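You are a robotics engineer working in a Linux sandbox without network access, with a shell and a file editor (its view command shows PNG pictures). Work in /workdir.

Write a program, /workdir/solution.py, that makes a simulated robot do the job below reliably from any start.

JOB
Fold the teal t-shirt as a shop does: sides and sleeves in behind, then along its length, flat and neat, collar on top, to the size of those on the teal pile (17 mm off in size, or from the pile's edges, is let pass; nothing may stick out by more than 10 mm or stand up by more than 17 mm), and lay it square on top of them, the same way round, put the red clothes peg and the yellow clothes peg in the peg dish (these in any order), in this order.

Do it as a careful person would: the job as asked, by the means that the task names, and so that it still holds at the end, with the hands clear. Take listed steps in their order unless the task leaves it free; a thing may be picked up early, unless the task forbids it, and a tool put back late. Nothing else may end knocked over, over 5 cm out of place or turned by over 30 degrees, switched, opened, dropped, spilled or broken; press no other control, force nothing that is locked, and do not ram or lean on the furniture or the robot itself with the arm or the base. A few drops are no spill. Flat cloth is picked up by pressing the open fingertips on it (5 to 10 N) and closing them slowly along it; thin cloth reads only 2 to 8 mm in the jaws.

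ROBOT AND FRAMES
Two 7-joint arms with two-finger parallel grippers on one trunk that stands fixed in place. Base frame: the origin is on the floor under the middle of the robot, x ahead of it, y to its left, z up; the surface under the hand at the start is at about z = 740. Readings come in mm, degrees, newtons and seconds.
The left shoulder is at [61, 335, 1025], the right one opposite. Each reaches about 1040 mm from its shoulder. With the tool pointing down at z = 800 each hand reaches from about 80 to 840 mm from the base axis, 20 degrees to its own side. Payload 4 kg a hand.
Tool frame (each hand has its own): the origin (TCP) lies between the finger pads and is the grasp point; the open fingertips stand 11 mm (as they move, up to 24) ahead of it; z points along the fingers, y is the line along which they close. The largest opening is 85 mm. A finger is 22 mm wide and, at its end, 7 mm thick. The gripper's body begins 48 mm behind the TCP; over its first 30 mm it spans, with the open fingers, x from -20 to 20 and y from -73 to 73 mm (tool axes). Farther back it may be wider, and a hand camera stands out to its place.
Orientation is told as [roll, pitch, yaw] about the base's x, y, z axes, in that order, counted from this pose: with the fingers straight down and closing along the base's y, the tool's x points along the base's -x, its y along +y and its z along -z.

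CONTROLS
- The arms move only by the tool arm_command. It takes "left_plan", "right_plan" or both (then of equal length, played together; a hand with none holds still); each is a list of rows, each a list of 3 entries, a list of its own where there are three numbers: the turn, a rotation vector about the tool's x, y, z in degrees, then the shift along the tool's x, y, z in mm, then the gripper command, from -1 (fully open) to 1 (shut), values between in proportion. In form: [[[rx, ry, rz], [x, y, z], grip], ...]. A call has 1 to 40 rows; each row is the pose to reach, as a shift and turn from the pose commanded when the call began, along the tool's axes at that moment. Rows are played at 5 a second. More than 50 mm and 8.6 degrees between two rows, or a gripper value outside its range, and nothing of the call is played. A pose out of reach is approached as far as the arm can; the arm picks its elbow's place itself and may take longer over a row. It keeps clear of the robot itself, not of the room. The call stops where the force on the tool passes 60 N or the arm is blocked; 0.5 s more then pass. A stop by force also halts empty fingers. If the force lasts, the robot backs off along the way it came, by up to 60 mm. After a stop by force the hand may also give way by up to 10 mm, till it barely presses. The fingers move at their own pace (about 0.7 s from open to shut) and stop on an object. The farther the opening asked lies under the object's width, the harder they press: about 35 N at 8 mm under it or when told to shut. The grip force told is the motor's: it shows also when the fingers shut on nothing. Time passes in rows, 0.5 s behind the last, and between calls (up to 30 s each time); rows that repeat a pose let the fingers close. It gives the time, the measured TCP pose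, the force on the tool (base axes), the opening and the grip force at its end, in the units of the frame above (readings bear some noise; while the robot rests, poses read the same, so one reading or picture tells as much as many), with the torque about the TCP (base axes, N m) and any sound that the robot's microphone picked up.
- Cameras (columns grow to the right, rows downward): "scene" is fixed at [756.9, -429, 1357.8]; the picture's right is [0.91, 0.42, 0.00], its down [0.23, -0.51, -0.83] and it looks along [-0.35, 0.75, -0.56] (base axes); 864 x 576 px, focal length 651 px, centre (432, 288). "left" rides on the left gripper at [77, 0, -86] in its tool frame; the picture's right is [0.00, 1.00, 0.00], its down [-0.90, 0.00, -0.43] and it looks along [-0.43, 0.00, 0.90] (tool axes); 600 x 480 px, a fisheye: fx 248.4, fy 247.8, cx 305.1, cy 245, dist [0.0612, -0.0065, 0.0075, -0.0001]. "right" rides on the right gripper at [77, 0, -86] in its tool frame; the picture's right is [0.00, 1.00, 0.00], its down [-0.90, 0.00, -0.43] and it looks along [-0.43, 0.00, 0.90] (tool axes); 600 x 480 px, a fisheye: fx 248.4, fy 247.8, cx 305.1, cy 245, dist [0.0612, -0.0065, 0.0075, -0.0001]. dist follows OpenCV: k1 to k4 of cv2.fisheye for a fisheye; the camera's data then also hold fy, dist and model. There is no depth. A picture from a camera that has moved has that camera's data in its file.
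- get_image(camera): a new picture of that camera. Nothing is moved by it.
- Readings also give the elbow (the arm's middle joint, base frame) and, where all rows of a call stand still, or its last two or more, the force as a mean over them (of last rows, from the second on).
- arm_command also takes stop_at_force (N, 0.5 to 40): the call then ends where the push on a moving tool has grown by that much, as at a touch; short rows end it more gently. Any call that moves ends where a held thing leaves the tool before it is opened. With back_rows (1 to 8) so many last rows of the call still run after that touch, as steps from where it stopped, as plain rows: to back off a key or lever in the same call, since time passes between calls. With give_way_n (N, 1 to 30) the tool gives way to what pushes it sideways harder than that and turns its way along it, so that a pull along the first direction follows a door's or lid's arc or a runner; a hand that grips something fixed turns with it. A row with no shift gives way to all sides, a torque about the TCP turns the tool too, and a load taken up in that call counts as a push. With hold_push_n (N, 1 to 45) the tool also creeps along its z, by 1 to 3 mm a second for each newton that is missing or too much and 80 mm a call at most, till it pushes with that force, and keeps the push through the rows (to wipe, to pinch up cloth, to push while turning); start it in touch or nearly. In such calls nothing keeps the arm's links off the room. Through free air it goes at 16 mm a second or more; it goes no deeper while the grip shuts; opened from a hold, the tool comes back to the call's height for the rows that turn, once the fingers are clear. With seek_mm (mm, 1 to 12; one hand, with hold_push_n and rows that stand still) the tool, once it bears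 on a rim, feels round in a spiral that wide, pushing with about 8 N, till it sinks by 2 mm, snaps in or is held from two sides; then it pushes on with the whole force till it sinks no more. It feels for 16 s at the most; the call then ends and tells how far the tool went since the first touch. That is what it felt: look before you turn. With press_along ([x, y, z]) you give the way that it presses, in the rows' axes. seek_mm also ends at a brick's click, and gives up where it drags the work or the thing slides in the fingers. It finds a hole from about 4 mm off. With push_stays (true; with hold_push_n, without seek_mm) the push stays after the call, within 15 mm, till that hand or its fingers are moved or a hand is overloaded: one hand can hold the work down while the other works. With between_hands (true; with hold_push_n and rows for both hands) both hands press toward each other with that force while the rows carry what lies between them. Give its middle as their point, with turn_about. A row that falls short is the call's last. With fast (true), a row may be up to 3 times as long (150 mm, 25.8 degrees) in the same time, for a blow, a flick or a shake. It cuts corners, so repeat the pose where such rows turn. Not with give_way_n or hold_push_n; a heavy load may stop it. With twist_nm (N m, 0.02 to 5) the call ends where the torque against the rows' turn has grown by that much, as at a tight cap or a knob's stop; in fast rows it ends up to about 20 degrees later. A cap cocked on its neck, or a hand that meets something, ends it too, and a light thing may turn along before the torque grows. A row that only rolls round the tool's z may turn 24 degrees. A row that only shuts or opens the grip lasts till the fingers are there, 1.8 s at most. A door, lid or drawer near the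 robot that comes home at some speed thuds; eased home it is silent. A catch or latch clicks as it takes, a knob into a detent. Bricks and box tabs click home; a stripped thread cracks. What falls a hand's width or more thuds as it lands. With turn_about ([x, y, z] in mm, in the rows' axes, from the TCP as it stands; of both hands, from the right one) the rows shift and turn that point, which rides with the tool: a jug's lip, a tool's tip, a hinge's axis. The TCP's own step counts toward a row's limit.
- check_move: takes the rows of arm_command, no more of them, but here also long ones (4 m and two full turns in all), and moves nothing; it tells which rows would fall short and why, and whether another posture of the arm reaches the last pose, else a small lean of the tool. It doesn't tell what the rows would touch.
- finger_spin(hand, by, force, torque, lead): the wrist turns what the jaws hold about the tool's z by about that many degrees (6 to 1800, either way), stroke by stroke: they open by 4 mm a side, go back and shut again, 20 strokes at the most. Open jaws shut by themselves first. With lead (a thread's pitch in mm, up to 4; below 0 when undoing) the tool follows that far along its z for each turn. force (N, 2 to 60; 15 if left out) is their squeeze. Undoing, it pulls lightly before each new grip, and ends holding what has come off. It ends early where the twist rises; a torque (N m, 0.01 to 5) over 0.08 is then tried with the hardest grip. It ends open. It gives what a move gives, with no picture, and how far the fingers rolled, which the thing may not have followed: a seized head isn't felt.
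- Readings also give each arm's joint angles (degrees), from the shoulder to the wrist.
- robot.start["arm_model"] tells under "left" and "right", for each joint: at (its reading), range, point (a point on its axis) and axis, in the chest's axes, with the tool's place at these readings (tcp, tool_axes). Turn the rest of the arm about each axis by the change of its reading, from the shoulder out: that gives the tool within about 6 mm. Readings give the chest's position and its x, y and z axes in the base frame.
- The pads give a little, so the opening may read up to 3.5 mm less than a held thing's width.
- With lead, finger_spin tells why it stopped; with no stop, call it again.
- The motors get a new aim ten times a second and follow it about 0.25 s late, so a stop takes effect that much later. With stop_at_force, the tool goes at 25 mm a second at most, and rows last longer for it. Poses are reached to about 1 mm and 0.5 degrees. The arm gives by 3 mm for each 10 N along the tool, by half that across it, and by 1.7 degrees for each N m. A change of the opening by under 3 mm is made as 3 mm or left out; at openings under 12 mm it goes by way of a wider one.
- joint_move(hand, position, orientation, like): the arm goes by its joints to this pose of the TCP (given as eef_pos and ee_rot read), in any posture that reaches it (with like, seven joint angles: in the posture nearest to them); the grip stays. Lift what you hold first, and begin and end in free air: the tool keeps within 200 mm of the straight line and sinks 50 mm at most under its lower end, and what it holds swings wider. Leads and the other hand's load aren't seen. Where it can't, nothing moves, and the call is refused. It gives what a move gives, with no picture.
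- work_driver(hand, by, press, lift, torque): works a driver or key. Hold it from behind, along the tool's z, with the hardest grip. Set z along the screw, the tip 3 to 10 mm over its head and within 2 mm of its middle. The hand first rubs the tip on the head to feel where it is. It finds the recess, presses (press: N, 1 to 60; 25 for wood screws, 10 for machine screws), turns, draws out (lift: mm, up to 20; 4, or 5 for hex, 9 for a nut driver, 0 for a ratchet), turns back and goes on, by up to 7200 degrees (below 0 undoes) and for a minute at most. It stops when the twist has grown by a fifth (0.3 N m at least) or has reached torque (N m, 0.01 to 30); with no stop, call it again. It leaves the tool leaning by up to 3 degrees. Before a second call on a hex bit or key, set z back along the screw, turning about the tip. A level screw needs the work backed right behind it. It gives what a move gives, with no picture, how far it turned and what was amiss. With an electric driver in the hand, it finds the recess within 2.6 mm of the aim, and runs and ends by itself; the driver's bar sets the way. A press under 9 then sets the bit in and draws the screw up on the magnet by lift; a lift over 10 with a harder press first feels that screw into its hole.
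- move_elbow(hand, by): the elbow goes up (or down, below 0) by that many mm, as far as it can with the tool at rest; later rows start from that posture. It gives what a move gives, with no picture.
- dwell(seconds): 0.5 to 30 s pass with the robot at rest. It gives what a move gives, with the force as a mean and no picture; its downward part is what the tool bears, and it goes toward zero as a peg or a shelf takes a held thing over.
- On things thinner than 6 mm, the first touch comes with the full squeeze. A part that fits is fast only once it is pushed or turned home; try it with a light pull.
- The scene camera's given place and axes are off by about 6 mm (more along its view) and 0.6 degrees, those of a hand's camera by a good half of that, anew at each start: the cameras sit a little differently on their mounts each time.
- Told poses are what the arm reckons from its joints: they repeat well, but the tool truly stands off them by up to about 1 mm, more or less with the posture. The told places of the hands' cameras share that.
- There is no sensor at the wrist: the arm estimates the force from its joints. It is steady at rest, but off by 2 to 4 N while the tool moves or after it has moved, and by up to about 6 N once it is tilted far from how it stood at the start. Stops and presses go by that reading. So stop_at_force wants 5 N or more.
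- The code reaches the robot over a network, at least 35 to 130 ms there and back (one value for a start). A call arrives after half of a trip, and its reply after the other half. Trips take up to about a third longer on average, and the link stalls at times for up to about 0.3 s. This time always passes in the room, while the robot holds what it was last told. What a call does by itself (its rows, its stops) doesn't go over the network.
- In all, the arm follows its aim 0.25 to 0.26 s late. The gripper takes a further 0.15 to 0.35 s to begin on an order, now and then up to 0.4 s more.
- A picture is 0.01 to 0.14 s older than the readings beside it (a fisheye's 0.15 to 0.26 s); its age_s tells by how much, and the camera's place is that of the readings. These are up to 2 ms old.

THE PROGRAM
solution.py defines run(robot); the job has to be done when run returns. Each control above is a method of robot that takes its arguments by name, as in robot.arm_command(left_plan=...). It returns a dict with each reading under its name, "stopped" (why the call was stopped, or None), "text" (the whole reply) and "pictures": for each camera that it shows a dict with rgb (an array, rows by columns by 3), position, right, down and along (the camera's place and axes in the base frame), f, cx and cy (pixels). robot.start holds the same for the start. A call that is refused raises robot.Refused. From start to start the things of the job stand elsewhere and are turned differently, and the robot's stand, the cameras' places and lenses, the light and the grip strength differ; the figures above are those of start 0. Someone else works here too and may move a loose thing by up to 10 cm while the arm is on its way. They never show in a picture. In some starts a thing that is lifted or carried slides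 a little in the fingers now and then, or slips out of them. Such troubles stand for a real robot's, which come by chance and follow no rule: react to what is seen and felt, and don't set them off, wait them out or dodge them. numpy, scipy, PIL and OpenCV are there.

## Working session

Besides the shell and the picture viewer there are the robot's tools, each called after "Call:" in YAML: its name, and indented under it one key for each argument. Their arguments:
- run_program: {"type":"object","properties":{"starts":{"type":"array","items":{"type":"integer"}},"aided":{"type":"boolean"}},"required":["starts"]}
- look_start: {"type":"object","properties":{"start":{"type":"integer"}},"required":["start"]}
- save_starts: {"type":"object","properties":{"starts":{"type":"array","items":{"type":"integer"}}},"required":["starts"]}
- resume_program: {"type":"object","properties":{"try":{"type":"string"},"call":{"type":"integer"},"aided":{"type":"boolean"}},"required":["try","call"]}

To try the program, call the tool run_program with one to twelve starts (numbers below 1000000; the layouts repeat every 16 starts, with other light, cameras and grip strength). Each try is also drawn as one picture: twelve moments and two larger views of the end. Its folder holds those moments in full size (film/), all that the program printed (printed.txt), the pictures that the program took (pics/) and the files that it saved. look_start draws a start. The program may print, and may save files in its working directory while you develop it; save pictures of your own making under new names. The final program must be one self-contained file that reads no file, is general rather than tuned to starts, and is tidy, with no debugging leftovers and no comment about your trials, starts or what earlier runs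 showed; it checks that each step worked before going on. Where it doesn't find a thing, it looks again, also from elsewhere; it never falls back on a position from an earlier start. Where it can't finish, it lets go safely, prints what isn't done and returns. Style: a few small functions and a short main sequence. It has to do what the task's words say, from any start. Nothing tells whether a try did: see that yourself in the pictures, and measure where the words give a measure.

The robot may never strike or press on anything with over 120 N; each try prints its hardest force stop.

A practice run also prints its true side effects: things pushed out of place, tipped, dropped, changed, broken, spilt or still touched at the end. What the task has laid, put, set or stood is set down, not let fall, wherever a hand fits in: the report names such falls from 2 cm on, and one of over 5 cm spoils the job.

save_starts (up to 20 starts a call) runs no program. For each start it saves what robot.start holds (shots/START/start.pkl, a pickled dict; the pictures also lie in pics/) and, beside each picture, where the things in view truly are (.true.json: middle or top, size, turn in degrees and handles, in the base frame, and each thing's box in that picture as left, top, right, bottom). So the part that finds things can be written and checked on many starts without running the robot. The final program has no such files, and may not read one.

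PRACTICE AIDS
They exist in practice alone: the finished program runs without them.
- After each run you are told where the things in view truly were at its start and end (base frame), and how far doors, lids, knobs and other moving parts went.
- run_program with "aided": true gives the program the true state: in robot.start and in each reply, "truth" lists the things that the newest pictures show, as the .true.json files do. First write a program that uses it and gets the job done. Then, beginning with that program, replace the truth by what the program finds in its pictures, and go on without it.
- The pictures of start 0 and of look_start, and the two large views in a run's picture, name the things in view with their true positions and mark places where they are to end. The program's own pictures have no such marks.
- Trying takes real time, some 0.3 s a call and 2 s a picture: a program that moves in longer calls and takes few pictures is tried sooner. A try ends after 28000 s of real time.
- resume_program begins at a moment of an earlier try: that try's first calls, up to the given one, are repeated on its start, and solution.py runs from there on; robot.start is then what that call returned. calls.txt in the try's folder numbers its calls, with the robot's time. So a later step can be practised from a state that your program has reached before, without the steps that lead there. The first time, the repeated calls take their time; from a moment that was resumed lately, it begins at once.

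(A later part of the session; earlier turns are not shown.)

```bash
cd /workdir; cat dev/p/4cloth.py dev/p/8main.py dev/e28.py dev/hooks.py
```

```text
# ---------------------------------------------------------------- handling cloth

def hover(arms, spots, facing=None, leans=None, firm=0.15):
    """For each hand, a pose at its spot on the table with both fingertips level; they close across the heading that the hand faces."""
    choices = {}
    for hand, spot in spots.items():
        turn, lean = (values.ravel() for values in np.meshgrid(np.arange(-130, 131, 5.0), np.arange(-15, 61, 3.0)))
        heading = bearing(hand, spot) + turn
        lean = unit(heading) * lean[:, None]
        cost = size(lean - (leans or {}).get(hand, 0)) ** 2 + 0.02 * turn ** 2
        choices[hand] = (np.c_[180 + heading, lean], cost + (firm * (heading - facing[hand]) ** 2 if facing else 0))
    attitudes = arms.choose({hand: np.r_[spot, TABLE + 12] for hand, spot in spots.items()}, choices)
    return {hand: np.r_[spots[hand], TABLE, attitude, 0, -11 * np.clip(attitude[1:] @ unit(attitude[0] - 180) / 15, -1, 1)]
            for hand, attitude in attitudes.items()}


def varied(pose, shift=(0, 0), up=0, gap=0):
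    return pose + np.r_[shift, up, 0, 0, 0, gap, 0]


def pinch(arms, spots, facing=None, leans=None, firm=0.15, gap=32, floor=-1.5):
    """Presses the fingertips on the cloth, down to `floor` above the table, and shuts them."""
    poses = hover(arms, spots, facing, leans, firm)
    arms.travel({hand: np.r_[spot, TABLE + floor + 110] for hand, spot in spots.items()}, {hand: poses[hand][ATTITUDE] for hand in spots}, gap)
    for depth in (floor, floor - 2.5):
        steps = ((30, gap), (10, gap), (2, gap), (0, gap), (0, gap / 2), (0, 0))
        arms.play({hand: [varied(pose, up=depth + above, gap=opening) for above, opening in steps] for hand, pose in poses.items()})
        poses = {hand: pose for hand, pose in poses.items() if not arms.holds(hand) or arms.opening(hand) > 18}
        if not poses:
            return
        arms.shift(poses, [((0, 0, 4), gap)])
    raise Trouble("the fingers missed the cloth")


def carry(arms, ways, attitudes=None, **options):
    if not arms.move(ways, attitudes, **options) or not all(map(arms.holds, ways)):
        raise Trouble("the cloth was lost or an arm was stopped")


def release(arms, edges, gap=28, reach=26):
    """Opens each hand and wipes the pinched-up pleat over, the way in which the cloth's edge lies."""
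    arms.shift(edges, [((0, 0, 0), gap)])
    paths = {}
    for hand, way in edges.items():
        closing = unit(heading_of(tool_axes(arms.pose[hand][ATTITUDE])[:, 1]))
        wipe = closing * np.sign(closing @ way) * reach
        paths[hand] = [varied(arms.pose[hand], wipe * share, up) for share, up in ((0.5, 0), (1, 2), (1.15, 45), (1.15, 60))]
    arms.play(paths)


def put_down(arms, room):
    """Lowers whatever the hands still hold onto the free part of the table, and lets go."""
    holding = [hand for hand in HANDS if arms.holds(hand)]
    for hand in HANDS:
        if hand not in holding:
            arms.shift([hand], [((0, 0, 0), 60), ((0, 0, 50), 60)])
    if len(holding) == 1:
        hand = arms.only(holding[0])
        high = max(arms.pose[hand][Z], TABLE + 150)
        arms.move({hand: [np.r_[arms.pose[hand][:2], high], np.r_[room.centre, high], np.r_[room.centre + [100, 0], TABLE + 40]]})
    elif holding:
        arms.move({hand: [np.r_[arms.pose[hand][:2], TABLE + 30 + 60 * (room.margins(arms.pose[hand][:2]).min() < 30)]] for hand in holding})
    if holding:
        release(arms, dict.fromkeys(holding, np.zeros(2)), 50)


class Hold:
    """One hand, or both with the cloth stretched between them, taken along by their middle."""

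    def __init__(self, arms, span=None):
        self.arms, self.hands = arms, [hand for hand in HANDS if arms.holds(hand)]
        left, right = arms.pose[self.hands[0]][:2], arms.pose[self.hands[-1]][:2]
        self.centre, self.span = (left + right) / 2, span or size(left - right)
        self.heading = wrapped(heading_of(left - right) - 90) if len(self.hands) == 2 else 0

    def through(self, stations, heading=None, attitudes=None, **options):
        """Carries the cloth through (middle, z) stations, turning evenly to a heading."""
        heading = self.heading if heading is None else heading
        headings = np.linspace(self.heading, heading, len(stations) + 1)[1:]
        ways = {hand: [np.r_[centre + unit(h + 90) * SIDE[hand] * self.span / 2, z] for (centre, z), h in zip(stations, headings)]
                for hand in self.hands}
        if attitudes is None:
            middles = {hand: 180 + bearing(hand, ways[hand][-1]) for hand in self.hands}
            attitudes = {hand: [m + np.clip(self.arms.pose[hand][YAW] + heading - self.heading - m, -110, 110), 0, 0] for hand, m in middles.items()}
        carry(self.arms, ways, attitudes, **options)
        self.centre, self.heading = stations[-1][0], heading

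    def hoist(self, over, high, attitudes=None):
        """Peels the cloth off the table, so that it ends hanging above `over`."""
        self.through([(self.centre + (over - self.centre) * along, TABLE + (high - TABLE) * up)
                      for along, up in ((0.05, 0.15), (0.3, 0.4), (0.7, 0.7), (1, 1))], attitudes=attitudes)

    def bring(self, spot, high, heading=None, attitudes=None):
        self.through([(place, high) for place in np.linspace(self.centre, spot, 6)[1:]], heading, attitudes)

    def draw_out(self, touch, way, length, run, end=8, heading=None):
        """Touches the hanging cloth down and lays it along `way`; a run longer than the cloth draws it taut."""
        high = min(run, length)
        stations = [(touch - way * 20, TABLE + length + 30)] * 3 + [(touch, TABLE + length - 5), (touch + way * 12, TABLE + high - 12)]
        stations += [(touch + way * run * t, TABLE + high * (1 - t) + end * t + 16 * np.sin(np.pi * t)) for t in (0.25, 0.5, 0.7, 0.88, 1)]
        self.through(stations, heading, pace=38)

    def let_go(self, way, gap=30):
        release(self.arms, {hand: way + SIDE[hand] * unit(self.heading + 90) for hand in self.hands}, gap)


def fold_over(arms, goals, attitudes=None, rise=0.42, end=8, reach=26):
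    """Carries pinched cloth in an arc to its goal, and lets go there."""
    ways, turns = {}, np.linspace(0, np.pi, 9)[1:, None]
    for hand, goal in goals.items():
        start = arms.pose[hand][:2]
        ways[hand] = np.c_[start + (goal - start) * (1 - np.cos(turns)) / 2, TABLE + end * turns / np.pi + rise * size(goal - start) * np.sin(turns)]
    carry(arms, ways, attitudes or {hand: arms.pose[hand][ATTITUDE] for hand in goals})
    release(arms, dict.fromkeys(goals, goal - start), reach=reach)


def see_shirt(arms, room, spot=None, z=TABLE + 4):
    """A view that shows the whole shirt, and the shirt's outline in it."""
    spot, found = room.centre + [30, 0] if spot is None else spot, None
    for height in (360, 420, 450):
        view = View(arms.look(arms.only("right"), spot, height), spot, z, 440)
        cloths = [cloth for cloth in view.cloth(room.pile) if middle(cloth)[0] > room.near - 60]
        if cloths:
            found = view, cloths[0]
            unseen = view.inside(cloths[0]) & (cv2.dilate(np.uint8(~view.seen), disc(3)) > 0)
            if not unseen.any() and size(middle(cloths[0]) - spot) < 170:
                break
            spot = (cloths[0].min(0) + cloths[0].max(0)) / 2
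    return found or search(arms, "right", lambda view: next(((view, cloth) for cloth in view.cloth(room.pile)), None), z, "the t-shirt")


# ---------------------------------------------------------------- the job

def attempt(arms, room, step, *details):
    """Runs one step of the job; where it fails, lets go safely and tells what is not done."""
    try:
        step(arms, room, *details)
    except (Trouble, arms.robot.Refused) as trouble:
        print("Not done:", trouble)
        if step is not put_down:
            attempt(arms, room, put_down)


def run(robot):
    arms = Arms(robot)
    try:
        room = survey(arms)
    except (Trouble, robot.Refused) as trouble:
        print("Nothing is done:", trouble)
        return
    attempt(arms, room, clear_pegs_away)
    attempt(arms, room, stack_shirt)
    attempt(arms, room, put_peg_in_dish, "red")
    attempt(arms, room, put_peg_in_dish, "yellow")
    attempt(arms, room, lambda arms, room: arms.rest(*HANDS))

_real_run = run
def stack_shirt(arms, room):
    fold_and_stack(arms, room, np.zeros(2))

_wrap("pat_flat", before=lambda arms, room: _top(arms, "before pat"))
_step("smooth_hem")

def run(robot):
    n = [0]
    k = {2: 0, 3: 1, 4: 2, 10: 0, 14: 1, 5: 2, 12: 0, 15: 1, 11: 2, 9: 0, 1: 1, 7: 2}[_layout(robot)]
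    SEAM[:] = [(11,), (17,), (23,)][k]
    log("## variant", SEAM)
    def limit(*a, **k):
        n[0] += 1
        if n[0] > 11:
            raise SystemExit
    _wrap("find_hem", after=limit)
    try:
        _real_run(_Spy(robot))
    except SystemExit:
        log("## gave up")
    log("## end", _time.strftime("%H:%M"))


# ================================================================ development hooks
import time as _time


def log(*a):
    with open("log.txt", "a") as f:
        print(*a, file=f)


def _r(v, n=0):
    return np.round(np.asarray(v, float), n).astype(int if n == 0 else float).tolist()


_send = Arms.send
def _logged_send(self, rows, **o):
    t0 = _time.time()
    ok = _send(self, rows, **o)
    r = self.reading
    for h, p in rows[-1].items():
        log("  %.1f" % r["clock"], h[0].upper(), "n%d" % len(rows), _r(p), "err %.1f" % size(tcp_of(p) - r[h + "_eef_pos"]), "w", r[h + "_grip_width"], "F", _r(r[h + "_force"]), "j", _r(r[h + "_joint angles"]), "real %.0f" % (_time.time() - t0))
    for line in r["text"].split("\n"):
        if line.strip() and not line.startswith(("clock", "left_", "right_", "chest", "stops so far")) and "joints allow" not in line:
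            log("     >", line[:260])
    if not ok:
        log("     !! NOT ARRIVED", r["stopped"])
    return ok
Arms.send = _logged_send


TRUTH, CALLS = {}, [0]
class _Spy:
    def __init__(self, robot):
        self._robot = robot
    def __getattr__(self, name):
        if name in ("arm_command", "joint_move"):
            CALLS[0] += 1
        if name == "joint_move":
            log("## joint_move")
        return getattr(self._robot, name)
    def get_image(self, camera):
        CALLS[0] += 1
        r = self._robot.get_image(camera=camera)
        for t in r.get("truth") or []:
            if t["name"] == "teal t-shirt":
                TRUTH["shirt"] = {k: _r(t[k]) if k != "lies_open" else t[k] for k in ("own_corners", "neck", "top_z", "corners") if k in t}
                TRUTH["raw"] = t
        return r

_SHOTS = []
def _save():
    view, marks, label = _SHOTS[-1]
    im = np.uint8(np.clip(view.rgb * 225, 0, 255))[..., ::-1].copy()
    px = lambda p: np.int32(np.round((np.asarray(p) - view.corner) / view.cell))
    for kind, p, colour in marks:
        if kind == "line":
            cv2.polylines(im, [px(p)], True, colour, 1)
        else:
            cv2.circle(im, tuple(px(p).tolist()), 4, colour, 2)
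    im = im.transpose(1, 0, 2)[::-1, ::-1].copy()
    cv2.putText(im, label, (im.shape[1] // 7, im.shape[0] // 6), 0, 0.55, (255, 0, 255), 2)
    cv2.imwrite("dbg_%02d.png" % len(_SHOTS), im)

def _mark(kind, p, colour):
    if _SHOTS:
        _SHOTS[-1][1].append((kind, p, colour)); _save()

def _shot(view, label):
    del view.teal
    view.teal = None
    if _SHOTS:
        _SHOTS[-1] = None
    _SHOTS.append((view, [], label)); _save()

def _wrap(name, after=None, before=None):
    if name not in globals():
        return
    f = globals()[name]
    def g(*a, **k):
        if before:
            before(*a, **k)
        try:
            r = f(*a, **k)
        except Trouble as e:
            log("## TROUBLE in", name, e)
            raise
        if after:
            after(r, *a, **k)
        return r
    globals()[name] = g

def _keep(name, arms, a):
    import pickle
    plain = lambda v: ("F", v.origin, v.heading) if isinstance(v, Frame) else v
    room = arms.room
    if room and name in ("spread_shirt", "fold_sides", "fold_length", "lay_on_pile", "put_peg_in_dish", "lay_by_hem"):
        pickle.dump(dict(pose=arms.pose, cam=arms.camera_offset, room=(room.near, room.left, plain(room.pile.frame), tuple(room.pile[1:]), tuple(room.dish)), hem=plain(room.hem),
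                         args=[plain(v) for v in a[1:]]), open("state_%03d_%s.pkl" % (CALLS[0], name), "wb"))

def _restore(robot, state):
    arms = Arms(_Spy(robot))
    arms.pose, arms.camera_offset = state["pose"], state["cam"]
    full = lambda v: Frame(v[1], v[2]) if isinstance(v, tuple) and len(v) == 3 and isinstance(v[0], str) else v
    near, left, frame, rest, dish = state["room"]
    arms.room = Room(near, left, Pile(full(frame), *rest), Dish(*dish))
    arms.room.hem = full(state["hem"])
    return arms, arms.room, [full(v) for v in state["args"]]

def _step(name):
    _wrap(name, before=lambda arms, *a, **k: (log("##", name, "t=%.0f" % arms.reading["clock"], "call", CALLS[0], _time.strftime("%H:%M")), _keep(name, arms, a)))

import copy as _copy
_cloth = View.cloth
def _logged_cloth(self, pile=None):
    r = _cloth(self, pile)
    if pile:
        _shot(_copy.copy(self), "%d" % (len(_SHOTS) + 1))
        log("## dbg", len(_SHOTS), "call", CALLS[0]); log("   truth", TRUTH.get("shirt"))
        if r:
            _mark("line", r[0], (0, 255, 255))
    return r
View.cloth = _logged_cloth
_wrap("pinch", before=lambda arms, spots, *a, **k: [_mark("dot", p, (255, 0, 0) if h == "left" else (0, 0, 255)) for h, p in spots.items()])
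_wrap("fold_over", before=lambda arms, goals, *a, **k: [_mark("dot", p, (0, 200, 0)) for h, p in goals.items()])
_wrap("find_hem", after=lambda r, *a: r and (log("## hem", _r(r.origin), _r(r.heading)), _mark("line", r.base([(0, HEM / 2), (0, -HEM / 2)]), (255, 0, 255))))
def _flat_info(r, cloth, hem):
    own = hem.own(cloth); length = -own[:, 0].min()
    log("## flat", bool(r), "length", _r(length), "body", _r(edges_at(own, (-50, -130, -210))), "neck", _r(edges_between(own, -length, 14 - length)), "chest", _r(edges_between(own, -350, -270)))
_wrap("flat_shirt", after=_flat_info)
_wrap("survey", after=lambda m, arms: log("## room near", _r(m.near), "left", _r(m.left), "pile", _r([*m.pile.frame.origin, m.pile.frame.heading, *m.pile[1:]], 1), "dish", _r([*m.dish.centre, m.dish.radius]), "hem", _r([*m.hem.origin, m.hem.heading]), "cam", _r(arms.camera_offset["right"], 1)))
for _n in ("take_both_ends", "take_new_tip", "lay_by_tips", "lay_by_hem", "put_down", "pick_peg", "spread_shirt", "fold_sides", "fold_length", "lay_on_pile", "slide_pile", "put_peg_in_dish"):
    _step(_n)
_wrap("carry")

def _folds_info(own, arms, room, shirt, z):
    lo, hi = own[:, 0].min(), own[:, 0].max()
    log("## folds a", _r([lo, hi]), "edges", _r([edges_between(own, a - 5, a + 5) for a in np.linspace(lo + 30, hi - 15, 6)]))
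    if "raw" in TRUTH:
        log("##   true", {k: _r(shirt.own(np.array(TRUTH["raw"][k])[..., :2])) for k in ("own_corners", "neck")}, "top", TRUTH["raw"]["top_z"])
_wrap("see_folds", after=_folds_info)

def _on_pile(arms, room):
    pile = room.pile
    view = View(arms.look(arms.only("right"), pile.frame.origin, 340), pile.frame.origin, pile.top + 12, 200, 1.0)
    cloths = view.cloth()
    mark = view.print_on(cloths[0])
    own = pile.frame.own(cloths[0])
    log("## on pile a", _r([own[:, 0].min(), own[:, 0].max()]), "edges", _r([edges_between(own, a - 5, a + 5) for a in (-95, -50, 0, 50, 90)]), "print", None if mark is None else _r(pile.frame.own(middle(mark))))
    if "raw" in TRUTH:
        log("##   true", {k: _r(pile.frame.own(np.array(TRUTH["raw"][k])[..., :2])) for k in ("corners", "own_corners", "neck") if k in TRUTH["raw"]}, "top", TRUTH["raw"]["top_z"])
    _shot(view, "pile"); _mark("line", rectangle(pile.frame, pile.length, pile.width), (0, 0, 255))

def _top(arms, label):
    arms.robot.get_image(camera="scene")
    log("## top", label, TRUTH.get("raw", {}).get("top_z"), "centre", TRUTH.get("raw", {}).get("centre"), "call", CALLS[0])

def _side_view(arms, frame, label, off=210):
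    hand = arms.only("left")
    spot, att = frame.base([0, off]), np.r_[90 + frame.heading, -68 * frame.left]
    arms.travel({hand: np.r_[spot, 900]}, {hand: att}, 85)
    arms.play({hand: [np.r_[spot, 775, att, 85, 0]]})
    pic = arms.robot.get_image(camera=hand)["pictures"][hand]
    a, z = np.meshgrid(np.arange(150, -150, -0.4) * -1, np.arange(880, 760, -0.4))
    pts = np.concatenate([frame.base(np.stack([-a, 0 * a], -1)), z[..., None]], -1)
    im = cv2.remap(pic["rgb"], pixels(pic, pts).astype(np.float32), None, cv2.INTER_CUBIC)[..., ::-1].copy()
    for h in (802, 820, 840):
        im[int((880 - h) / 0.4), ::6] = (0, 0, 255)
    cv2.imwrite("side_%s.png" % label, im)
    log("## side", label, TRUTH.get("raw", {}).get("top_z"), "centre", TRUTH.get("raw", {}).get("centre"), "call", CALLS[0])
    arms.play({hand: [np.r_[spot, 900, att, 85, 0]]})

_wrap("feel_top", after=lambda r, arms, spot, top: log("## felt", _r(r, 1), "seen", _r(top, 1)))
_wrap("measure_pack", after=lambda r, *a: log("## pack", _r([*r[0].origin, r[0].heading, r[1]], 1)))
_wrap("slide_pile", after=lambda r, arms, room, goal: log("## slid", _r([*room.pile.frame.origin, room.pile.frame.heading]), "goal", _r([*goal.origin, goal.heading])))
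_wrap("lies_in_dish", after=lambda r, arms, room, colour: log("## in dish", colour, r))
_wrap("put_pile_back"); _wrap("fold_and_stack"); _step("take_off_pile"); _step("pat_flat")
def _laid(r, arms, room):
    pile = room.pile
    view = View(arms.picture("right"), pile.frame.origin, pile.top + 12, 200, 1.0)
    own = pile.frame.own(view.cloth()[0]); laid = pile_in(view, pile.top)
    log("## on pile", r[1], "print", _r(r[0]), "turn", laid and _r(laid.frame.heading - pile.frame.heading, 1), "a", _r([own[:, 0].min(), own[:, 0].max()]), "edges", _r(edges_at(own, (-95, -50, 0, 50, 90))), "pile", _r([*pile.frame.origin, pile.frame.heading, pile.length, pile.width]))
    if "raw" in TRUTH:
        log("##   true", {k: _r(pile.frame.own(np.array(TRUTH["raw"][k])[..., :2])) for k in ("corners", "own_corners", "neck") if k in TRUTH["raw"]}, "top", TRUTH["raw"]["top_z"])
    _shot(view, "pile"); _mark("line", rectangle(pile.frame, pile.length, pile.width), (0, 0, 255))
_wrap("offset_on_pile", after=_laid)

def _pack_info(r, room, shirt, own):
    pack = r[0]; o = pack.own(shirt.base(own)); st = np.arange(-25, -190, -32)
    log("##   pack own a", _r([o[:, 0].min(), o[:, 0].max()]), "edges", _r(edges_at(o, st)), "fold skew vs shirt", _r(pack.heading - shirt.heading, 1))
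    if "raw" in TRUTH:
        log("##   true", {k: _r(pack.own(np.array(TRUTH["raw"][k])[..., :2])) for k in ("own_corners", "neck")})
_wrap("measure_pack", after=_pack_info)

def _layout(robot):
    L = {0: [601.0, -22.0], 1: [646.0, -252.0], 2: [566.0, 77.0], 3: [543.0, -102.0], 4: [549.0, -172.0], 5: [416.0, 34.0], 6: [503.0, -181.0], 7: [392.0, 24.0], 8: [532.0, -43.0], 9: [614.0, -313.0], 10: [579.0, -41.0], 11: [425.0, -211.0], 12: [581.0, -142.0], 13: [448.0, -93.0], 14: [531.0, -285.0], 15: [557.0, -162.0]}
    c = [t["centre"][:2] for t in robot.start["truth"] if t["name"] == "teal t-shirt"][0]
    return min(L, key=lambda k: size(np.array(L[k]) - c))
```

```bash
cd /workdir; for s in 146 115 116 154 108 137; do echo "=== $s"; awk '/## fold_sides/{p=1} p{print; n++} n>60{exit}' runs/044_start$s/log.txt | cut -c1-210 | grep -n -B3 -A3 'NOT ARRIVED' | head -26; done
```

```text
=== 146
13-  193.6 R n25 [449, 231, 850, 185, 24, 8, 28, -7] err 184.1 w 28.4 F [0, 3, 0] j [38, 55, -4, 51, 3, 66, -32] real 8
14-     > right hand out of reach, approached as far as the arm can: row 14 (row 14: the arm would meet the other arm; short by 8.0 mm and 4.0 degrees)
15-     > stopped in row 14 (left hand): the arm was blocked (arm near the other arm); the commanded pose is now the measured one
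16:     !! NOT ARRIVED stopped in row 14 (left hand): the arm was blocked (arm near the other arm); the commanded pose is now the measured one
17-  198.1 L n7 [702, 189, 850, 162, 15, -9, 28, -11] err 175.2 w 28.4 F [-2, -2, 1] j [87, 64, 76, 103, -37, 37, 2] real 6
18-  198.1 R n7 [449, 231, 850, 185, 24, 8, 28, -7] err 173.3 w 28.4 F [2, 0, -1] j [40, 54, -2, 53, 4, 63, -35] real 6
19-     > left hand out of reach, approached as far as the arm can: row 3 (row 3: the arm would meet the other arm; short by 20.0 mm and 5.0 degrees)
20-     > right hand out of reach, approached as far as the arm can: row 3 (row 3: the arm would meet the other arm; short by 19.0 mm and 2.0 degrees)
21-     > stopped in row 3 (left hand): the arm was blocked (hand on the other arm); the commanded pose is now the measured one
22:     !! NOT ARRIVED stopped in row 3 (left hand): the arm was blocked (hand on the other arm); the commanded pose is now the measured one
23-## TROUBLE in pinch an arm could not get where it had to
24-## TROUBLE in fold_sides an arm could not get where it had to
25-## TROUBLE in fold_and_stack an arm could not get where it had to
26-## put_down t=198 call 74 04:42
27-  199.2 L n3 [552, 126, 894, 169, 34, 25, 60, -11] err 31.1 w 60.5 F [-4, 2, -11] j [86, 62, 77, 102, -35, 39, 2] real 1
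28-     > left hand out of reach, approached as far as the arm can: row 3 (row 3: the arm would meet the other arm; short by 26.0 mm and 0.0 degrees)
29:     !! NOT ARRIVED None
30-  200.6 R n3 [581, 126, 900, 188, 8, 5, 60, -7] err 32.3 w 60.5 F [3, 1, 10] j [40, 54, -2, 52, 4, 64, -35] real 1
31-     > right hand out of reach, approached as far as the arm can: row 1 (row 1: the arm would meet the other arm; short by 5.0 mm and 0.0 degrees)
32:     !! NOT ARRIVED None
33-## put_peg_in_dish t=201 call 76 04:42
34-## pick_peg t=201 call 76 04:42
35-  201.4 R n27 [440, -480, 1020, 180, 0, 0, 60, -7] err 640.1 w 60.5 F [3, 1, 10] j [40, 54, -2, 52, 4, 64, -35] real 3
36-     > right hand out of reach, approached as far as the arm can: row 1 (row 1: the arm would meet the other arm; short by 3.0 mm and 8.0 degrees)
37:     !! NOT ARRIVED None
38-  202.8 R n15 [440, -480, 1020, 180, 0, 0, 60, -7] err 573.0 w 59.8 F [2, 2, 0] j [39, 44, 0, 67, 6, 56, -37] real 3
=== 115
12-  234.0 L n27 [703, 147, 850, 164, 15, -9, 28, -11] err 189.1 w 28.0 F [1, 1, -2] j [24, 62, -56, 92, 91, 96, -98] real 15
13-  234.0 R n27 [398, 183, 850, 187, 18, 7, 28, -7] err 214.0 w 27.6 F [-1, 0, 0] j [51, 52, 30, 62, -24, 66, -13] real 15
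14-     > stopped in row 15 (left hand): the arm was blocked (arm near the other arm); the commanded pose is now the measured one
15:     !! NOT ARRIVED stopped in row 15 (left hand): the arm was blocked (arm near the other arm); the commanded pose is now the measured one
16-  235.5 L n7 [703, 147, 850, 164, 15, -9, 28, -11] err 180.4 w 27.6 F [-38, -7, -2] j [15, 65, -68, 95, 95, 97, -95] real 3
17-  235.5 R n7 [398, 183, 850, 187, 18, 7, 28, -7] err 196.8 w 28.0 F [37, 6, 1] j [53, 51, 29, 63, -22, 64, -17] real 3
18-     > left hand out of reach, approached as far as the arm can: row 2 (row 2: the arm would meet the other arm; short by 17.0 mm and 4.0 degrees)
19-     > right hand out of reach, approached as far as the arm can: row 2 (row 2: the arm would meet the other arm; short by 22.0 mm and 1.0 degrees)
20:     !! NOT ARRIVED None
21-## TROUBLE in pinch an arm could not get where it had to
22-## TROUBLE in fold_sides an arm could not get where it had to
23-## TROUBLE in fold_and_stack an arm could not get where it had to
24-## put_down t=236 call 100 04:44
25-  236.9 L n3 [553, 72, 891, 171, 35, 22, 60, -11] err 50.8 w 59.6 F [-33, -13, -9] j [15, 65, -66, 94, 95, 95, -94] real 3
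26-     > left hand out of reach, approached as far as the arm can: row 2 (row 2: the arm would meet the other arm; short by 23.0 mm and 0.0 degrees)
27:     !! NOT ARRIVED None
28-  238.2 R n3 [562, 80, 906, 189, 7, 3, 60, -7] err 38.9 w 58.8 F [29, 16, 10] j [54, 50, 29, 63, -22, 62, -17] real 2
29-     > right hand out of reach, approached as far as the arm can: row 1 (row 1: the arm would meet the other arm; short by 4.0 mm and 0.0 degrees)
30:     !! NOT ARRIVED None
31-## put_peg_in_dish t=238 call 102 04:44
32-## pick_peg t=238 call 102 04:44
33-  239.0 L n6 [561, 67, 1020, 170, 42, 66, 60, -11] err 164.2 w 59.6 F [-30, -16, -10] j [16, 65, -66, 94, 97, 95, -93] real 1
34-     > left hand out of reach, approached as far as the arm can: row 1 (row 1: the arm would meet the other arm; short by 29.0 mm and 7.0 degrees)
35:     !! NOT ARRIVED None
36-## joint_move
37-  239.9 L n27 [440, 480, 1020, 180, 0, 0, 60, -11] err 475.3 w 59.6 F [-30, -16, -10] j [16, 65, -66, 94, 97, 95, -93] real 3
=== 116
12-  326.4 L n25 [722, 80, 850, 164, 14, -16, 28, -11] err 204.8 w 28.0 F [-2, 0, -1] j [46, 49, -17, 86, 68, 66, -90] real 6
13-  326.4 R n25 [426, 138, 850, 187, 18, 8, 28, -9] err 213.8 w 28.4 F [0, -1, 1] j [25, 52, -30, 66, 42, 66, -51] real 6
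14-     > stopped in row 15 (left hand): the arm was blocked (hand on the other arm); the commanded pose is now the measured one
15:     !! NOT ARRIVED stopped in row 15 (left hand): the arm was blocked (hand on the other arm); the commanded pose is now the measured one
16-  331.4 L n7 [722, 80, 850, 164, 14, -16, 28, -11] err 200.5 w 28.0 F [-1, -2, 1] j [87, 60, 64, 92, -23, 38, -23] real 6
17-  331.4 R n7 [426, 138, 850, 187, 18, 8, 28, -9] err 197.3 w 28.4 F [0, 0, 0] j [26, 52, -30, 65, 39, 67, -52] real 6
18-     > stopped in row 3 (left hand): the arm was blocked (hand on the other arm); the commanded pose is now the measured one
19:     !! NOT ARRIVED stopped in row 3 (left hand): the arm was blocked (hand on the other arm); the commanded pose is now the measured one
20-## TROUBLE in pinch an arm could not get where it had to
21-## TROUBLE in fold_sides an arm could not get where it had to
22-## TROUBLE in fold_and_stack an arm could not get where it had to
--
36-  355.1 L n4 [612, 212, 774, 180, 0, 0, 0, -11] err 1.9 w 16.4 F [1, 1, 2] j [34, 57, 45, 76, -41, 65, 16] real 2
37-  356.8 L n1 [612, 212, 753, 180, 0, 0, 0, -11] err 4.9 w 16.4 F [-1, 1, 2] j [33, 58, 44, 77, -42, 63, 16] real 2
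38-     > stopped in row 1 (left hand): the force on the tool changed by as much as was asked; the commanded pose now lies on the row's line, as far along as the tool got
39:     !! NOT ARRIVED stopped in row 1 (left hand): the force on the tool changed by as much as was asked; the commanded pose now lies on the row's line, as far along as the tool got
40-  358.4 L n3 [611, 210, 828, 180, -1, 0, 29, -11] err 0.7 w 29.3 F [0, 1, -1] j [34, 52, 45, 74, -37, 70, 13] real 2
41-  360.3 L n4 [512, 227, 870, 180, 0, 0, 85, -11] err 0.6 w 84.8 F [1, 0, 0] j [43, 39, 50, 96, -33, 60, 17] real 2
42-## in dish red True
=== 154
13-  247.6 R n22 [415, 181, 850, 185, 21, 7, 28, -7] err 208.5 w 27.7 F [-2, -1, -1] j [40, 52, 1, 58, 6, 65, -32] real 7
14-     > left hand out of reach, approached as far as the arm can: row 12 (row 12: the arm would meet the other arm; short by 9.0 mm and 4.0 degrees)
15-     > stopped in row 12 (left hand): the arm was blocked (arm near the other arm); the commanded pose is now the measured one
16:     !! NOT ARRIVED stopped in row 12 (left hand): the arm was blocked (arm near the other arm); the commanded pose is now the measured one
17-  250.6 L n7 [716, 137, 850, 163, 11, -9, 28, -11] err 193.7 w 28.1 F [0, -1, 0] j [85, 58, 61, 96, -10, 37, -25] real 4
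18-  250.6 R n7 [415, 181, 850, 185, 21, 7, 28, -7] err 203.4 w 27.7 F [-1, -2, -1] j [40, 50, 1, 60, 6, 63, -34] real 4
19-     > stopped in row 3 (left hand): the arm was blocked (arm near the other arm); the commanded pose is now the measured one
20:     !! NOT ARRIVED stopped in row 3 (left hand): the arm was blocked (arm near the other arm); the commanded pose is now the measured one
21-## TROUBLE in pinch an arm could not get where it had to
22-## TROUBLE in fold_sides an arm could not get where it had to
23-## TROUBLE in fold_and_stack an arm could not get where it had to
--
28-## pick_peg t=253 call 102 04:46
29-  256.2 R n28 [440, -480, 1020, 180, 0, 0, 60, -7] err 586.9 w 59.7 F [-2, 1, 0] j [5, 67, -29, 50, -34, 79, -8] real 3
30-     > stopped in row 12 (left hand): the force on the tool passed its limit at 78 N (the readings are from after the stop) (hand on the other arm); the commanded pose is now the measured one
31:     !! NOT ARRIVED stopped in row 12 (left hand): the force on the tool passed its limit at 78 N (the readings are from after the stop) (hand on the other arm); the commanded pose is now the measured one
32-  258.0 R n14 [440, -480, 1020, 180, 0, 0, 60, -7] err 441.2 w 60.1 F [-2, 0, 2] j [-6, 48, -24, 69, -26, 72, -1] real 3
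33-     > stopped in row 6 (left hand): the force on the tool passed its limit at 60 N (the readings are from after the stop) (hand on the other arm); the commanded pose is now the measured one
34:     !! NOT ARRIVED stopped in row 6 (left hand): the force on the tool passed its limit at 60 N (the readings are from after the stop) (hand on the other arm); the commanded pose is now the measured one
35-## TROUBLE in pick_peg an arm could not get where it had to
36-## TROUBLE in put_peg_in_dish an arm could not get where it had to
37-## put_down t=258 call 104 04:46
38-  259.4 L n3 [549, 73, 943, 168, 35, 24, 60, -11] err 131.6 w 60.4 F [-2, -5, -14] j [90, 63, 63, 77, 1, 49, -24] real 2
39:     !! NOT ARRIVED None
40-  260.7 R n3 [564, -53, 999, 181, -13, 41, 60, -7] err 4.7 w 60.1 F [-2, -1, -1] j [-5, 45, -24, 66, -27, 78, -5] real 1
41-## put_peg_in_dish t=261 call 106 04:46
=== 108
2-  456.2 R n22 [723, -270, 850, 195, 3, 1, 28, -11] err 37.5 w 28.5 F [-1, -1, 0] j [-15, 71, -83, 50, 72, 94, -21] real 9
3-  456.2 L n22 [433, -344, 850, 169, 33, -4, 28, -7] err 101.8 w 27.3 F [0, 0, 0] j [48, 56, -45, 65, 66, 71, -89] real 9
4-     > left hand out of reach, approached as far as the arm can: row 20 (row 20: the arm would meet the other arm; short by 21.0 mm and 1.0 degrees)
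5:     !! NOT ARRIVED None
6-  458.1 R n3 [723, -270, 850, 195, 3, 1, 28, -11] err 0.4 w 27.9 F [0, -2, 0] j [-13, 74, -81, 44, 73, 93, -15] real 2
7-  458.1 L n3 [433, -344, 850, 169, 33, -4, 28, -7] err 23.1 w 27.3 F [1, 0, -1] j [59, 65, -40, 46, 69, 74, -85] real 2
8-     > left hand out of reach, approached as far as the arm can: row 3 (row 3: the arm would meet the other arm; short by 23.0 mm and 1.0 degrees)
9:     !! NOT ARRIVED None
10-## TROUBLE in pinch an arm could not get where it had to
11-## TROUBLE in fold_sides an arm could not get where it had to
12-## TROUBLE in fold_and_stack an arm could not get where it had to
=== 137
2-  475.8 R n23 [775, -299, 850, 198, 9, 1, 28, -11] err 0.6 w 28.3 F [0, 1, 0] j [-10, 66, -47, 38, 44, 77, 0] real 8
3-  475.8 L n23 [499, -387, 850, 161, 40, -18, 28, -11] err 10.9 w 27.3 F [0, -1, 0] j [78, 63, 26, 50, 12, 39, -62] real 8
4-     > left hand out of reach, approached as far as the arm can: row 23 (row 23: the arm would meet the other arm; short by 12.0 mm and 1.0 degrees)
5:     !! NOT ARRIVED None
6-  479.2 R n1 [775, -299, 850, 198, 9, 1, 28, -11] err 0.5 w 28.3 F [0, 1, -1] j [-10, 66, -47, 38, 44, 77, 0] real 3
7-  479.2 L n1 [499, -387, 850, 161, 40, -18, 28, -11] err 2.2 w 27.3 F [-1, -1, 1] j [67, 64, -7, 48, 52, 47, -80] real 3
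8-  481.0 R n7 [775, -299, 738, 198, 3, 1, 0, -2] err 81.3 w 28.3 F [0, 0, -1] j [-12, 75, -71, 37, 68, 84, -4] real 2
9-  481.0 L n7 [499, -387, 738, 161, 34, -12, 0, -11] err 96.3 w 27.3 F [0, -2, 0] j [66, 65, -8, 46, 52, 48, -78] real 2
10-     > left hand out of reach, approached as far as the arm can: row 1 (row 1: the arm would meet the other arm; short by 25.0 mm and 3.0 degrees)
11-     > right hand out of reach, approached as far as the arm can: row 1 (row 1: the arm would meet the other arm; short by 10.0 mm and 1.0 degrees)
12:     !! NOT ARRIVED None
13-  481.8 R n1 [772, -300, 823, 198, 7, 1, 28, -11] err 0.5 w 28.3 F [0, 0, 0] j [-12, 75, -71, 36, 67, 85, -4] real 1
14-  481.8 L n1 [497, -386, 840, 161, 39, -17, 28, -11] err 0.9 w 27.3 F [0, -2, 0] j [65, 65, -11, 46, 55, 49, -79] real 1
15-  482.5 R n7 [775, -299, 736, 198, 3, 1, 0, -2] err 88.3 w 28.3 F [0, 0, 0] j [-12, 75, -71, 36, 67, 85, -4] real 1
--
17-     > left hand out of reach, approached as far as the arm can: row 1 (row 1: the arm would meet the other arm; short by 26.0 mm and 2.0 degrees)
18-     > right hand out of reach, approached as far as the arm can: row 1 (row 1: the arm would meet the other arm; short by 21.0 mm and 1.0 degrees)
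19-     > stopped in row 1 (left hand): the arm was blocked (arm near the other arm); the commanded pose is now the measured one
20:     !! NOT ARRIVED stopped in row 1 (left hand): the arm was blocked (arm near the other arm); the commanded pose is now the measured one
21-  483.4 R n1 [772, -300, 828, 198, 7, 1, 28, -11] err 0.6 w 28.3 F [0, 0, 0] j [-12, 74, -71, 36, 67, 85, -4] real 1
22-  483.4 L n1 [497, -386, 844, 161, 39, -17, 28, -11] err 0.5 w 27.3 F [0, -2, 0] j [65, 65, -13, 46, 56, 50, -79] real 1
23-## TROUBLE in pinch the fingers missed the cloth
--
26-## put_down t=483 call 181 05:03
27-  485.6 L n3 [497, -386, 894, 161, 39, -17, 60, -11] err 10.9 w 60.1 F [0, -1, 1] j [59, 66, -35, 42, 74, 60, -79] real 2
28-     > left hand out of reach, approached as far as the arm can: row 3 (row 3: the arm would meet the other arm; short by 10.0 mm and 0.0 degrees)
```

```bash
cd /workdir; cat dev/p/3room.py dev/p/5spread.py; cat dev/two.py /tmp/d.py
```

```text
# ---------------------------------------------------------------- the table and what stands on it

class Room:
    """The table's edges, the pile, the dish, and the best place between them for the flat shirt."""

    def __init__(self, near, left, pile, dish):
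        self.near, self.left, self.pile, self.dish = near, left, pile, dish
        self.front = max(near + 30, 320)
        shirt = np.linspace(HALF_SHIRT[:-1], HALF_SHIRT[1:], 8).reshape(-1, 2)
        shirt = np.concatenate([shirt * [1, across] for across in np.linspace(-1, 1, 9)])
        frames = [Frame([self.front, y] + unit(turn) * LENGTH, turn)
                  for y in np.arange(pile.frame.origin[1], dish.centre[1], 5) for turn in (-10, -5, 0, 5, 10)]
        self.hem = max(frames, key=lambda f: min(self.margins(f.base(shirt)).min(), 55) - 0.04 * abs(f.origin[1]) - 0.7 * abs(f.heading))
        self.centre = self.hem.base([-LENGTH / 2, 0])
        self.side = 1 if self.centre[1] > 0 else -1

    def margins(self, points):
        """How far points lie beside the pile and beside the dish."""
        beyond = np.abs(self.pile.frame.own(points)) - [self.pile.length / 2 + 8, self.pile.width / 2 + 8]
        return np.array([size(np.maximum(beyond, 0)) + np.minimum(beyond.max(-1), 0), size(points - self.dish.centre) - self.dish.radius])

    def distance(self, points):
        beside, z = np.maximum(self.margins(points[..., :2]), 0), points[..., 2]
        above = np.maximum([z - self.pile.top, z - DISH_RIM], 0)
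        return np.minimum(np.hypot(beside, above).min(0), z - TABLE)


def search(arms, hand, find, z, what, first=None):
    """Looks from one place after another until `find` sees something in the view."""
    arms.only(hand)
    spots = [(560, 220), (480, 420), (720, 220), (560, -50), (420, 100), (700, 420)]
    for spot in ([] if first is None else [first]) + [np.array([x, y * SIDE[hand] - 150 * (hand == "right")], float) for x, y in spots]:
        found = find(View(arms.look(hand, spot, 390), spot, z, 450))
        if found:
            return found
    raise Trouble(f"{what} could not be found")


def find_pile(arms, top, near):
    pile = search(arms, "right", lambda view: pile_in(view, top), top, "the pile", near)
    for _ in range(3):
        spot = pile.frame.origin
        pile = pile_in(View(arms.look("right", spot, 340), spot, top - 13, 200, 1.0), top) or pile
        if size(pile.frame.origin - spot) < 25:
            break
    return pile


def feel_top(arms, spot, top):
    """The height at which the right hand's fingertips meet what was seen at about that height."""
    arms.travel({"right": np.r_[spot, top + 70]}, gap=30)
    arms.shift(["right"], [((0, 0, top + 30 - arms.pose["right"][Z]), 30)])
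    touched = not arms.shift(["right"], [((0, 0, -55), 30)], stop_at_force=9)
    felt = arms.pose["right"][Z]
    arms.shift(["right"], [((0, 0, 50), 30)])
    return felt if touched and abs(felt - top) < 22 else top


def measure_pile(arms):
    """Sights the pile's print from three sides and feels its height, which also tells how the right camera sits on its hand."""
    rough = search(arms, "right", lambda view: pile_in(view, TABLE + 60), TABLE + 60, "the pile")
    spot, sights = rough.frame.origin, []
    for turn, aside in ((80, (0, -70)), (0, (-30, 110)), (-80, (0, -70))):
        view = View(arms.look("right", spot + aside, 340, 180 + bearing("right", spot) + turn), spot, rough.top, 150, 1.0)
        mark = view.print_on(rectangle(rough.frame, rough.length, rough.width))
        if mark is not None:
            sights.append((view, middle(mark), tool_axes(arms.pose["right"][ATTITUDE])[:2, :2]))

    def misfit(guess):
        misses = [view.moved_to(seen, view.z, guess[2]) + axes @ guess[3:] - guess[:2] for view, seen, axes in sights]
        return np.r_[np.ravel(misses), 0.02 * (guess[:3] - [*spot, rough.top]), 0.1 * guess[3:]]

    fit = least_squares(misfit, [*spot, rough.top, 0, 0]).x
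    top = feel_top(arms, fit[:2], fit[2] + PRINT_BELOW_TOP)
    arms.camera_offset["right"] = np.r_[fit[3:], fit[2] + PRINT_BELOW_TOP - top]
    return find_pile(arms, top, fit[:2])


def find_dish(arms, near=None):
    if near is not None:
        dish = View(arms.look(arms.only("left"), near, 130), near, DISH_RIM, 200, 1.0).dish()
        if dish:
            return dish
    return search(arms, "left", View.dish, DISH_RIM, "the dish", near)


def survey(arms):
    arms.rest(*HANDS)
    pile = measure_pile(arms)
    near, left = search(arms, "left", View.table, TABLE, "the table")
    arms.room = Room(near, left, pile, find_dish(arms))
    return arms.room


# ---------------------------------------------------------------- spreading the shirt

def crossing(left, right):
    """How far hands at these two spots are turned from standing side by side before the robot."""
    return wrapped(heading_of(left - right) - 90 - heading_of((left + right) / 2 - [60, 0]))


def grippable(room, outline):
    """A penalty for the points of an outline where the fingers have no room."""
    return -5 * np.maximum(35 - room.margins(outline).min(0), 0) - 5 * np.maximum(room.near + 5 - outline[:, 0], 0)


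def take_both_ends(arms, room, cloth):
    """Hangs the shirt from one tip and draws it out in a strip; the other hand takes the strip's free end."""
    far, near = HANDS[::room.side]
    pinch(arms, {arms.only(far): tip_of(cloth, size(cloth - middle(cloth)) + grippable(room, cloth))}, gap=40)
    strip = Frame(room.centre, 22 * room.side)
    hold = Hold(arms)
    hold.hoist(middle(cloth), TABLE + 600)
    hold.bring(strip.base([-220, 0]), TABLE + 600)
    hold.draw_out(strip.base([-200, 0]), strip.ahead, 500, 450, end=45)
    strips = View(arms.look(near, strip.base([-70, 130 * SIDE[near]]), 330), strip.base([-70, 0])).cloth(room.pile)
    if not strips:
        raise Trouble("the strip of cloth could not be seen")
    pinch(arms, {near: tip_of(strips[0], size(strips[0] - hold.centre) + grippable(room, strips[0]))}, gap=40)


def take_new_tip(arms, room, cloth, held):
    """Takes the tip that hung lowest, and of the two spots just held the one that is farther from it."""
    low = tip_of(cloth, room.hem.own(cloth)[:, 0] + grippable(room, cloth))
    end = max(held, key=lambda spot: size(spot - low))
    end = tip_of(cloth, size(cloth - low) - 2 * np.maximum(size(cloth - end) - 60, 0) + grippable(room, cloth))
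    left, right = (low, end) if abs(crossing(low, end)) < 90 else (end, low)
    pinch(arms, {"left": left, "right": right}, gap=40)


def lay_by_tips(arms, room, over=None):
    """Lays the shirt, hanging from two tips, toward the robot; gives the two spots where it was let go."""
    hold = Hold(arms)
    hold.hoist(hold.centre if over is None else over, TABLE + 470)
    hold.bring(room.hem.base([10, 0]), TABLE + 470, room.hem.heading)
    hold.draw_out(room.hem.base([-10, 0]), -room.hem.ahead, 375, 375, end=20)
    held = [arms.pose[hand][:2].copy() for hand in HANDS]
    hold.let_go(-room.hem.ahead, 40)
    return held


def smooth_hem(arms, hem):
    """Strokes outward over the hem, just above the flat cloth, which unrolls its edge and its corners."""
    poses = hover(arms, {hand: hem.base([30, SIDE[hand] * 140]) for hand in HANDS})
    stroke = ((1, 50), (1, 20), (1, 10.5), (0.75, 10.5), (0.5, 10.5), (0.25, 10.5), (0, 10.5), (0, 50))
    arms.travel({hand: np.r_[hem.base([-65, SIDE[hand] * 110]), TABLE + 110] for hand in HANDS}, {hand: poses[hand][ATTITUDE] for hand in HANDS}, 44)
    arms.play({hand: [varied(pose, back * (-95 * hem.ahead - SIDE[hand] * 30 * hem.left), up, 44) for back, up in stroke]
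               for hand, pose in poses.items()})


def lay_by_hem(arms, room, cloth, hem, front_up):
    """Lays the shirt down by its hem: front down if the hands can take it so, else sideways and front up. Gives the hem's heading."""
    left, right = (hem.base(corner_of(hem.own(cloth), side)) for side in ((-1, 1) if front_up else (1, -1)))
    sideways = abs(crossing(left, right)) > 108
    if sideways:
        left, right = right, left
    spots, heading = {"left": left, "right": right}, 90 * -room.side if sideways else room.hem.heading
    if front_up == sideways:
        turn = heading - wrapped(heading_of(left - right) - 90)
        pinch(arms, spots, {hand: bearing(hand, spot) - turn / 2 for hand, spot in spots.items()}, gap=30)
    else:
        pinch(arms, spots, dict.fromkeys(HANDS, wrapped(hem.heading + 90, 180)), firm=1, gap=32)
    hold, way = Hold(arms, (size(left - right) + HEM - 30) / 2), unit(heading)
    hold.hoist(hem.base([-200, 0]), TABLE + 530)
    if sideways:
        hold.bring(room.centre + [30, 0] - way * 130, TABLE + 530, heading * 0.6)
        hold.draw_out(room.centre + [30, 0] - way * 110, way, LENGTH - 15, 240, heading=heading)
    else:
        hold.bring(room.hem.base([-LENGTH - 65, 0]), TABLE + 530, heading)
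        hold.draw_out(room.hem.base([-LENGTH - 45, 0]), way, LENGTH - 15, LENGTH + 25)
    hold.let_go(way)
    return heading


def flat_shirt(cloth, hem):
    """The frame of a shirt that lies flat: the middle of its hem, looking away from its neck."""
    own = hem.own(cloth)
    length = -own[:, 0].min()
    body, neck, chest = edges_at(own, (-50, -130, -210)), edges_between(own, -length, 14 - length), edges_between(own, -350, -270)
    if -9 < length - LENGTH < 20 and np.diff(body).min() > HEM - 18 and 112 < np.diff(neck)[0] < 190 and abs(neck.mean()) < 20 and min(chest * [-1, 1]) > HEM / 2 + 15:
        return centred(hem, [-50, -130, -210, -length, -length], np.r_[body, [neck, neck]])


def spread_shirt(arms, room):
    """Works on the shirt until it lies flat, front down, with its hem at the far side; gives its frame and outline."""
    held, toward, tip_lays, hem_lays, smoothed = None, None, 0, 0, False
    for _ in range(30):
        view, cloth = see_shirt(arms, room)
        hem = find_hem(cloth, toward)
        front_up = toward not in (None, room.hem.heading) or view.lettering_on(cloth)
        in_place = hem and not front_up and size(hem.origin - room.hem.origin) < 50 and abs(wrapped(hem.heading - room.hem.heading)) < 10
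        shirt = in_place and flat_shirt(cloth, hem)
        if shirt:
            return shirt, shirt.own(cloth)
        smoothed = in_place and not smoothed and 9 < hem.own(cloth)[:, 0].min() + LENGTH < 45
        try:
            if smoothed:
                smooth_hem(arms, hem)
            elif hem and hem_lays < 6:
                held, toward, hem_lays = None, lay_by_hem(arms, room, cloth, hem, front_up), hem_lays + 1
            elif held and tip_lays < 4:
                take_new_tip(arms, room, cloth, held)
                held, tip_lays = lay_by_tips(arms, room, middle(cloth)), tip_lays + 1
            else:
                take_both_ends(arms, room, cloth)
                held, toward, tip_lays, hem_lays = lay_by_tips(arms, room), None, 1, 0
        except Trouble:
            put_down(arms, room)
            held, toward = None, None
    raise Trouble("the t-shirt would not lie flat")

def fold_sides(arms, room, shirt, flat):
    far, near = HANDS[::room.side]
    for side in (-1, 1):
        seam, tip = np.array([P["a"], edges_between(flat, P["a"] - 5, P["a"] + 5)[int(side > 0)] - side * 13]), sleeve_tip(flat, side)
        pinch(arms, {far: shirt.base(seam), near: shirt.base(tip)}, {far: shirt.heading - side * P["turn"], near: shirt.heading}, firm=1, gap=28)
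        fold_over(arms, {far: shirt.base([seam[0], side * (room.pile.width + P["w1"]) - seam[1]]),
                         near: shirt.base([tip[0] + P["da"], side * (room.pile.width + P["w2"]) - tip[1]])}, reach=P["reach"])
    return see_folds(arms, room, shirt, TABLE + 8)
P = dict(a=-45, turn=15, w1=5, w2=1, da=-10, reach=20)
import sys,os,pickle,glob,numpy as np
sys.path.insert(0,'/workdir/dev'); from dry import Fake
os.chdir('/tmp')
exec(''.join(open(f).read() for f in sorted(glob.glob('/workdir/dev/p/*.py'))))
flat=pickle.load(open('/workdir/runs/036_start55/state_085_fold_sides.pkl','rb'))['args'][1]
print(sleeve_tip(flat,1),sleeve_tip(flat,-1))
def gapmin(arms):
    s={h:arm_shapes(h,arms.pose[h][PLACE],arms.pose[h][None,ATTITUDE])[0][0] for h in HANDS}
    return int((size(s['left'][:,None]-s['right'])-RADII[:,None]-RADII).min())
for run_ in ['036_start%d'%k for k in (48,49,50,51,52,53,54,55,56,60,61)]+['028_start9','028_start11','028_start14','035_start47']:
    st=pickle.load(open(glob.glob(f'/workdir/runs/{run_}/state_*_spread_shirt.pkl')[0],'rb'))
    near,left,fr,rest,dish=st['room']
    f=Fake(); arms=Arms(f); arms.room=room=Room(near,left,Pile(Frame(fr[1],fr[2]),rest[0],rest[1],802),Dish(*dish))
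    arms.rest(*HANDS); shirt=room.hem; out=[]
    hand,other=HANDS[::room.side]
    for s in (-1,1):
        tip=sleeve_tip(flat,s)
        pinch(arms,{hand:shirt.base([-55,s*145]),other:shirt.base(tip)},{hand:shirt.heading-s*22,other:shirt.heading},firm=1,gap=28)
        out.append(([(arms.pose[h][ATTITUDE]-[180+shirt.heading,0,0]).round().astype(int).tolist() for h in (hand,other)],gapmin(arms)))
        fold_over(arms,{hand:shirt.base([-55,s*40]),other:shirt.base([tip[0]-15,s*180-tip[1]])})
        out.append(gapmin(arms))
    print(run_,shirt.origin.round(),shirt.heading,str(out).replace(' ',''))
```

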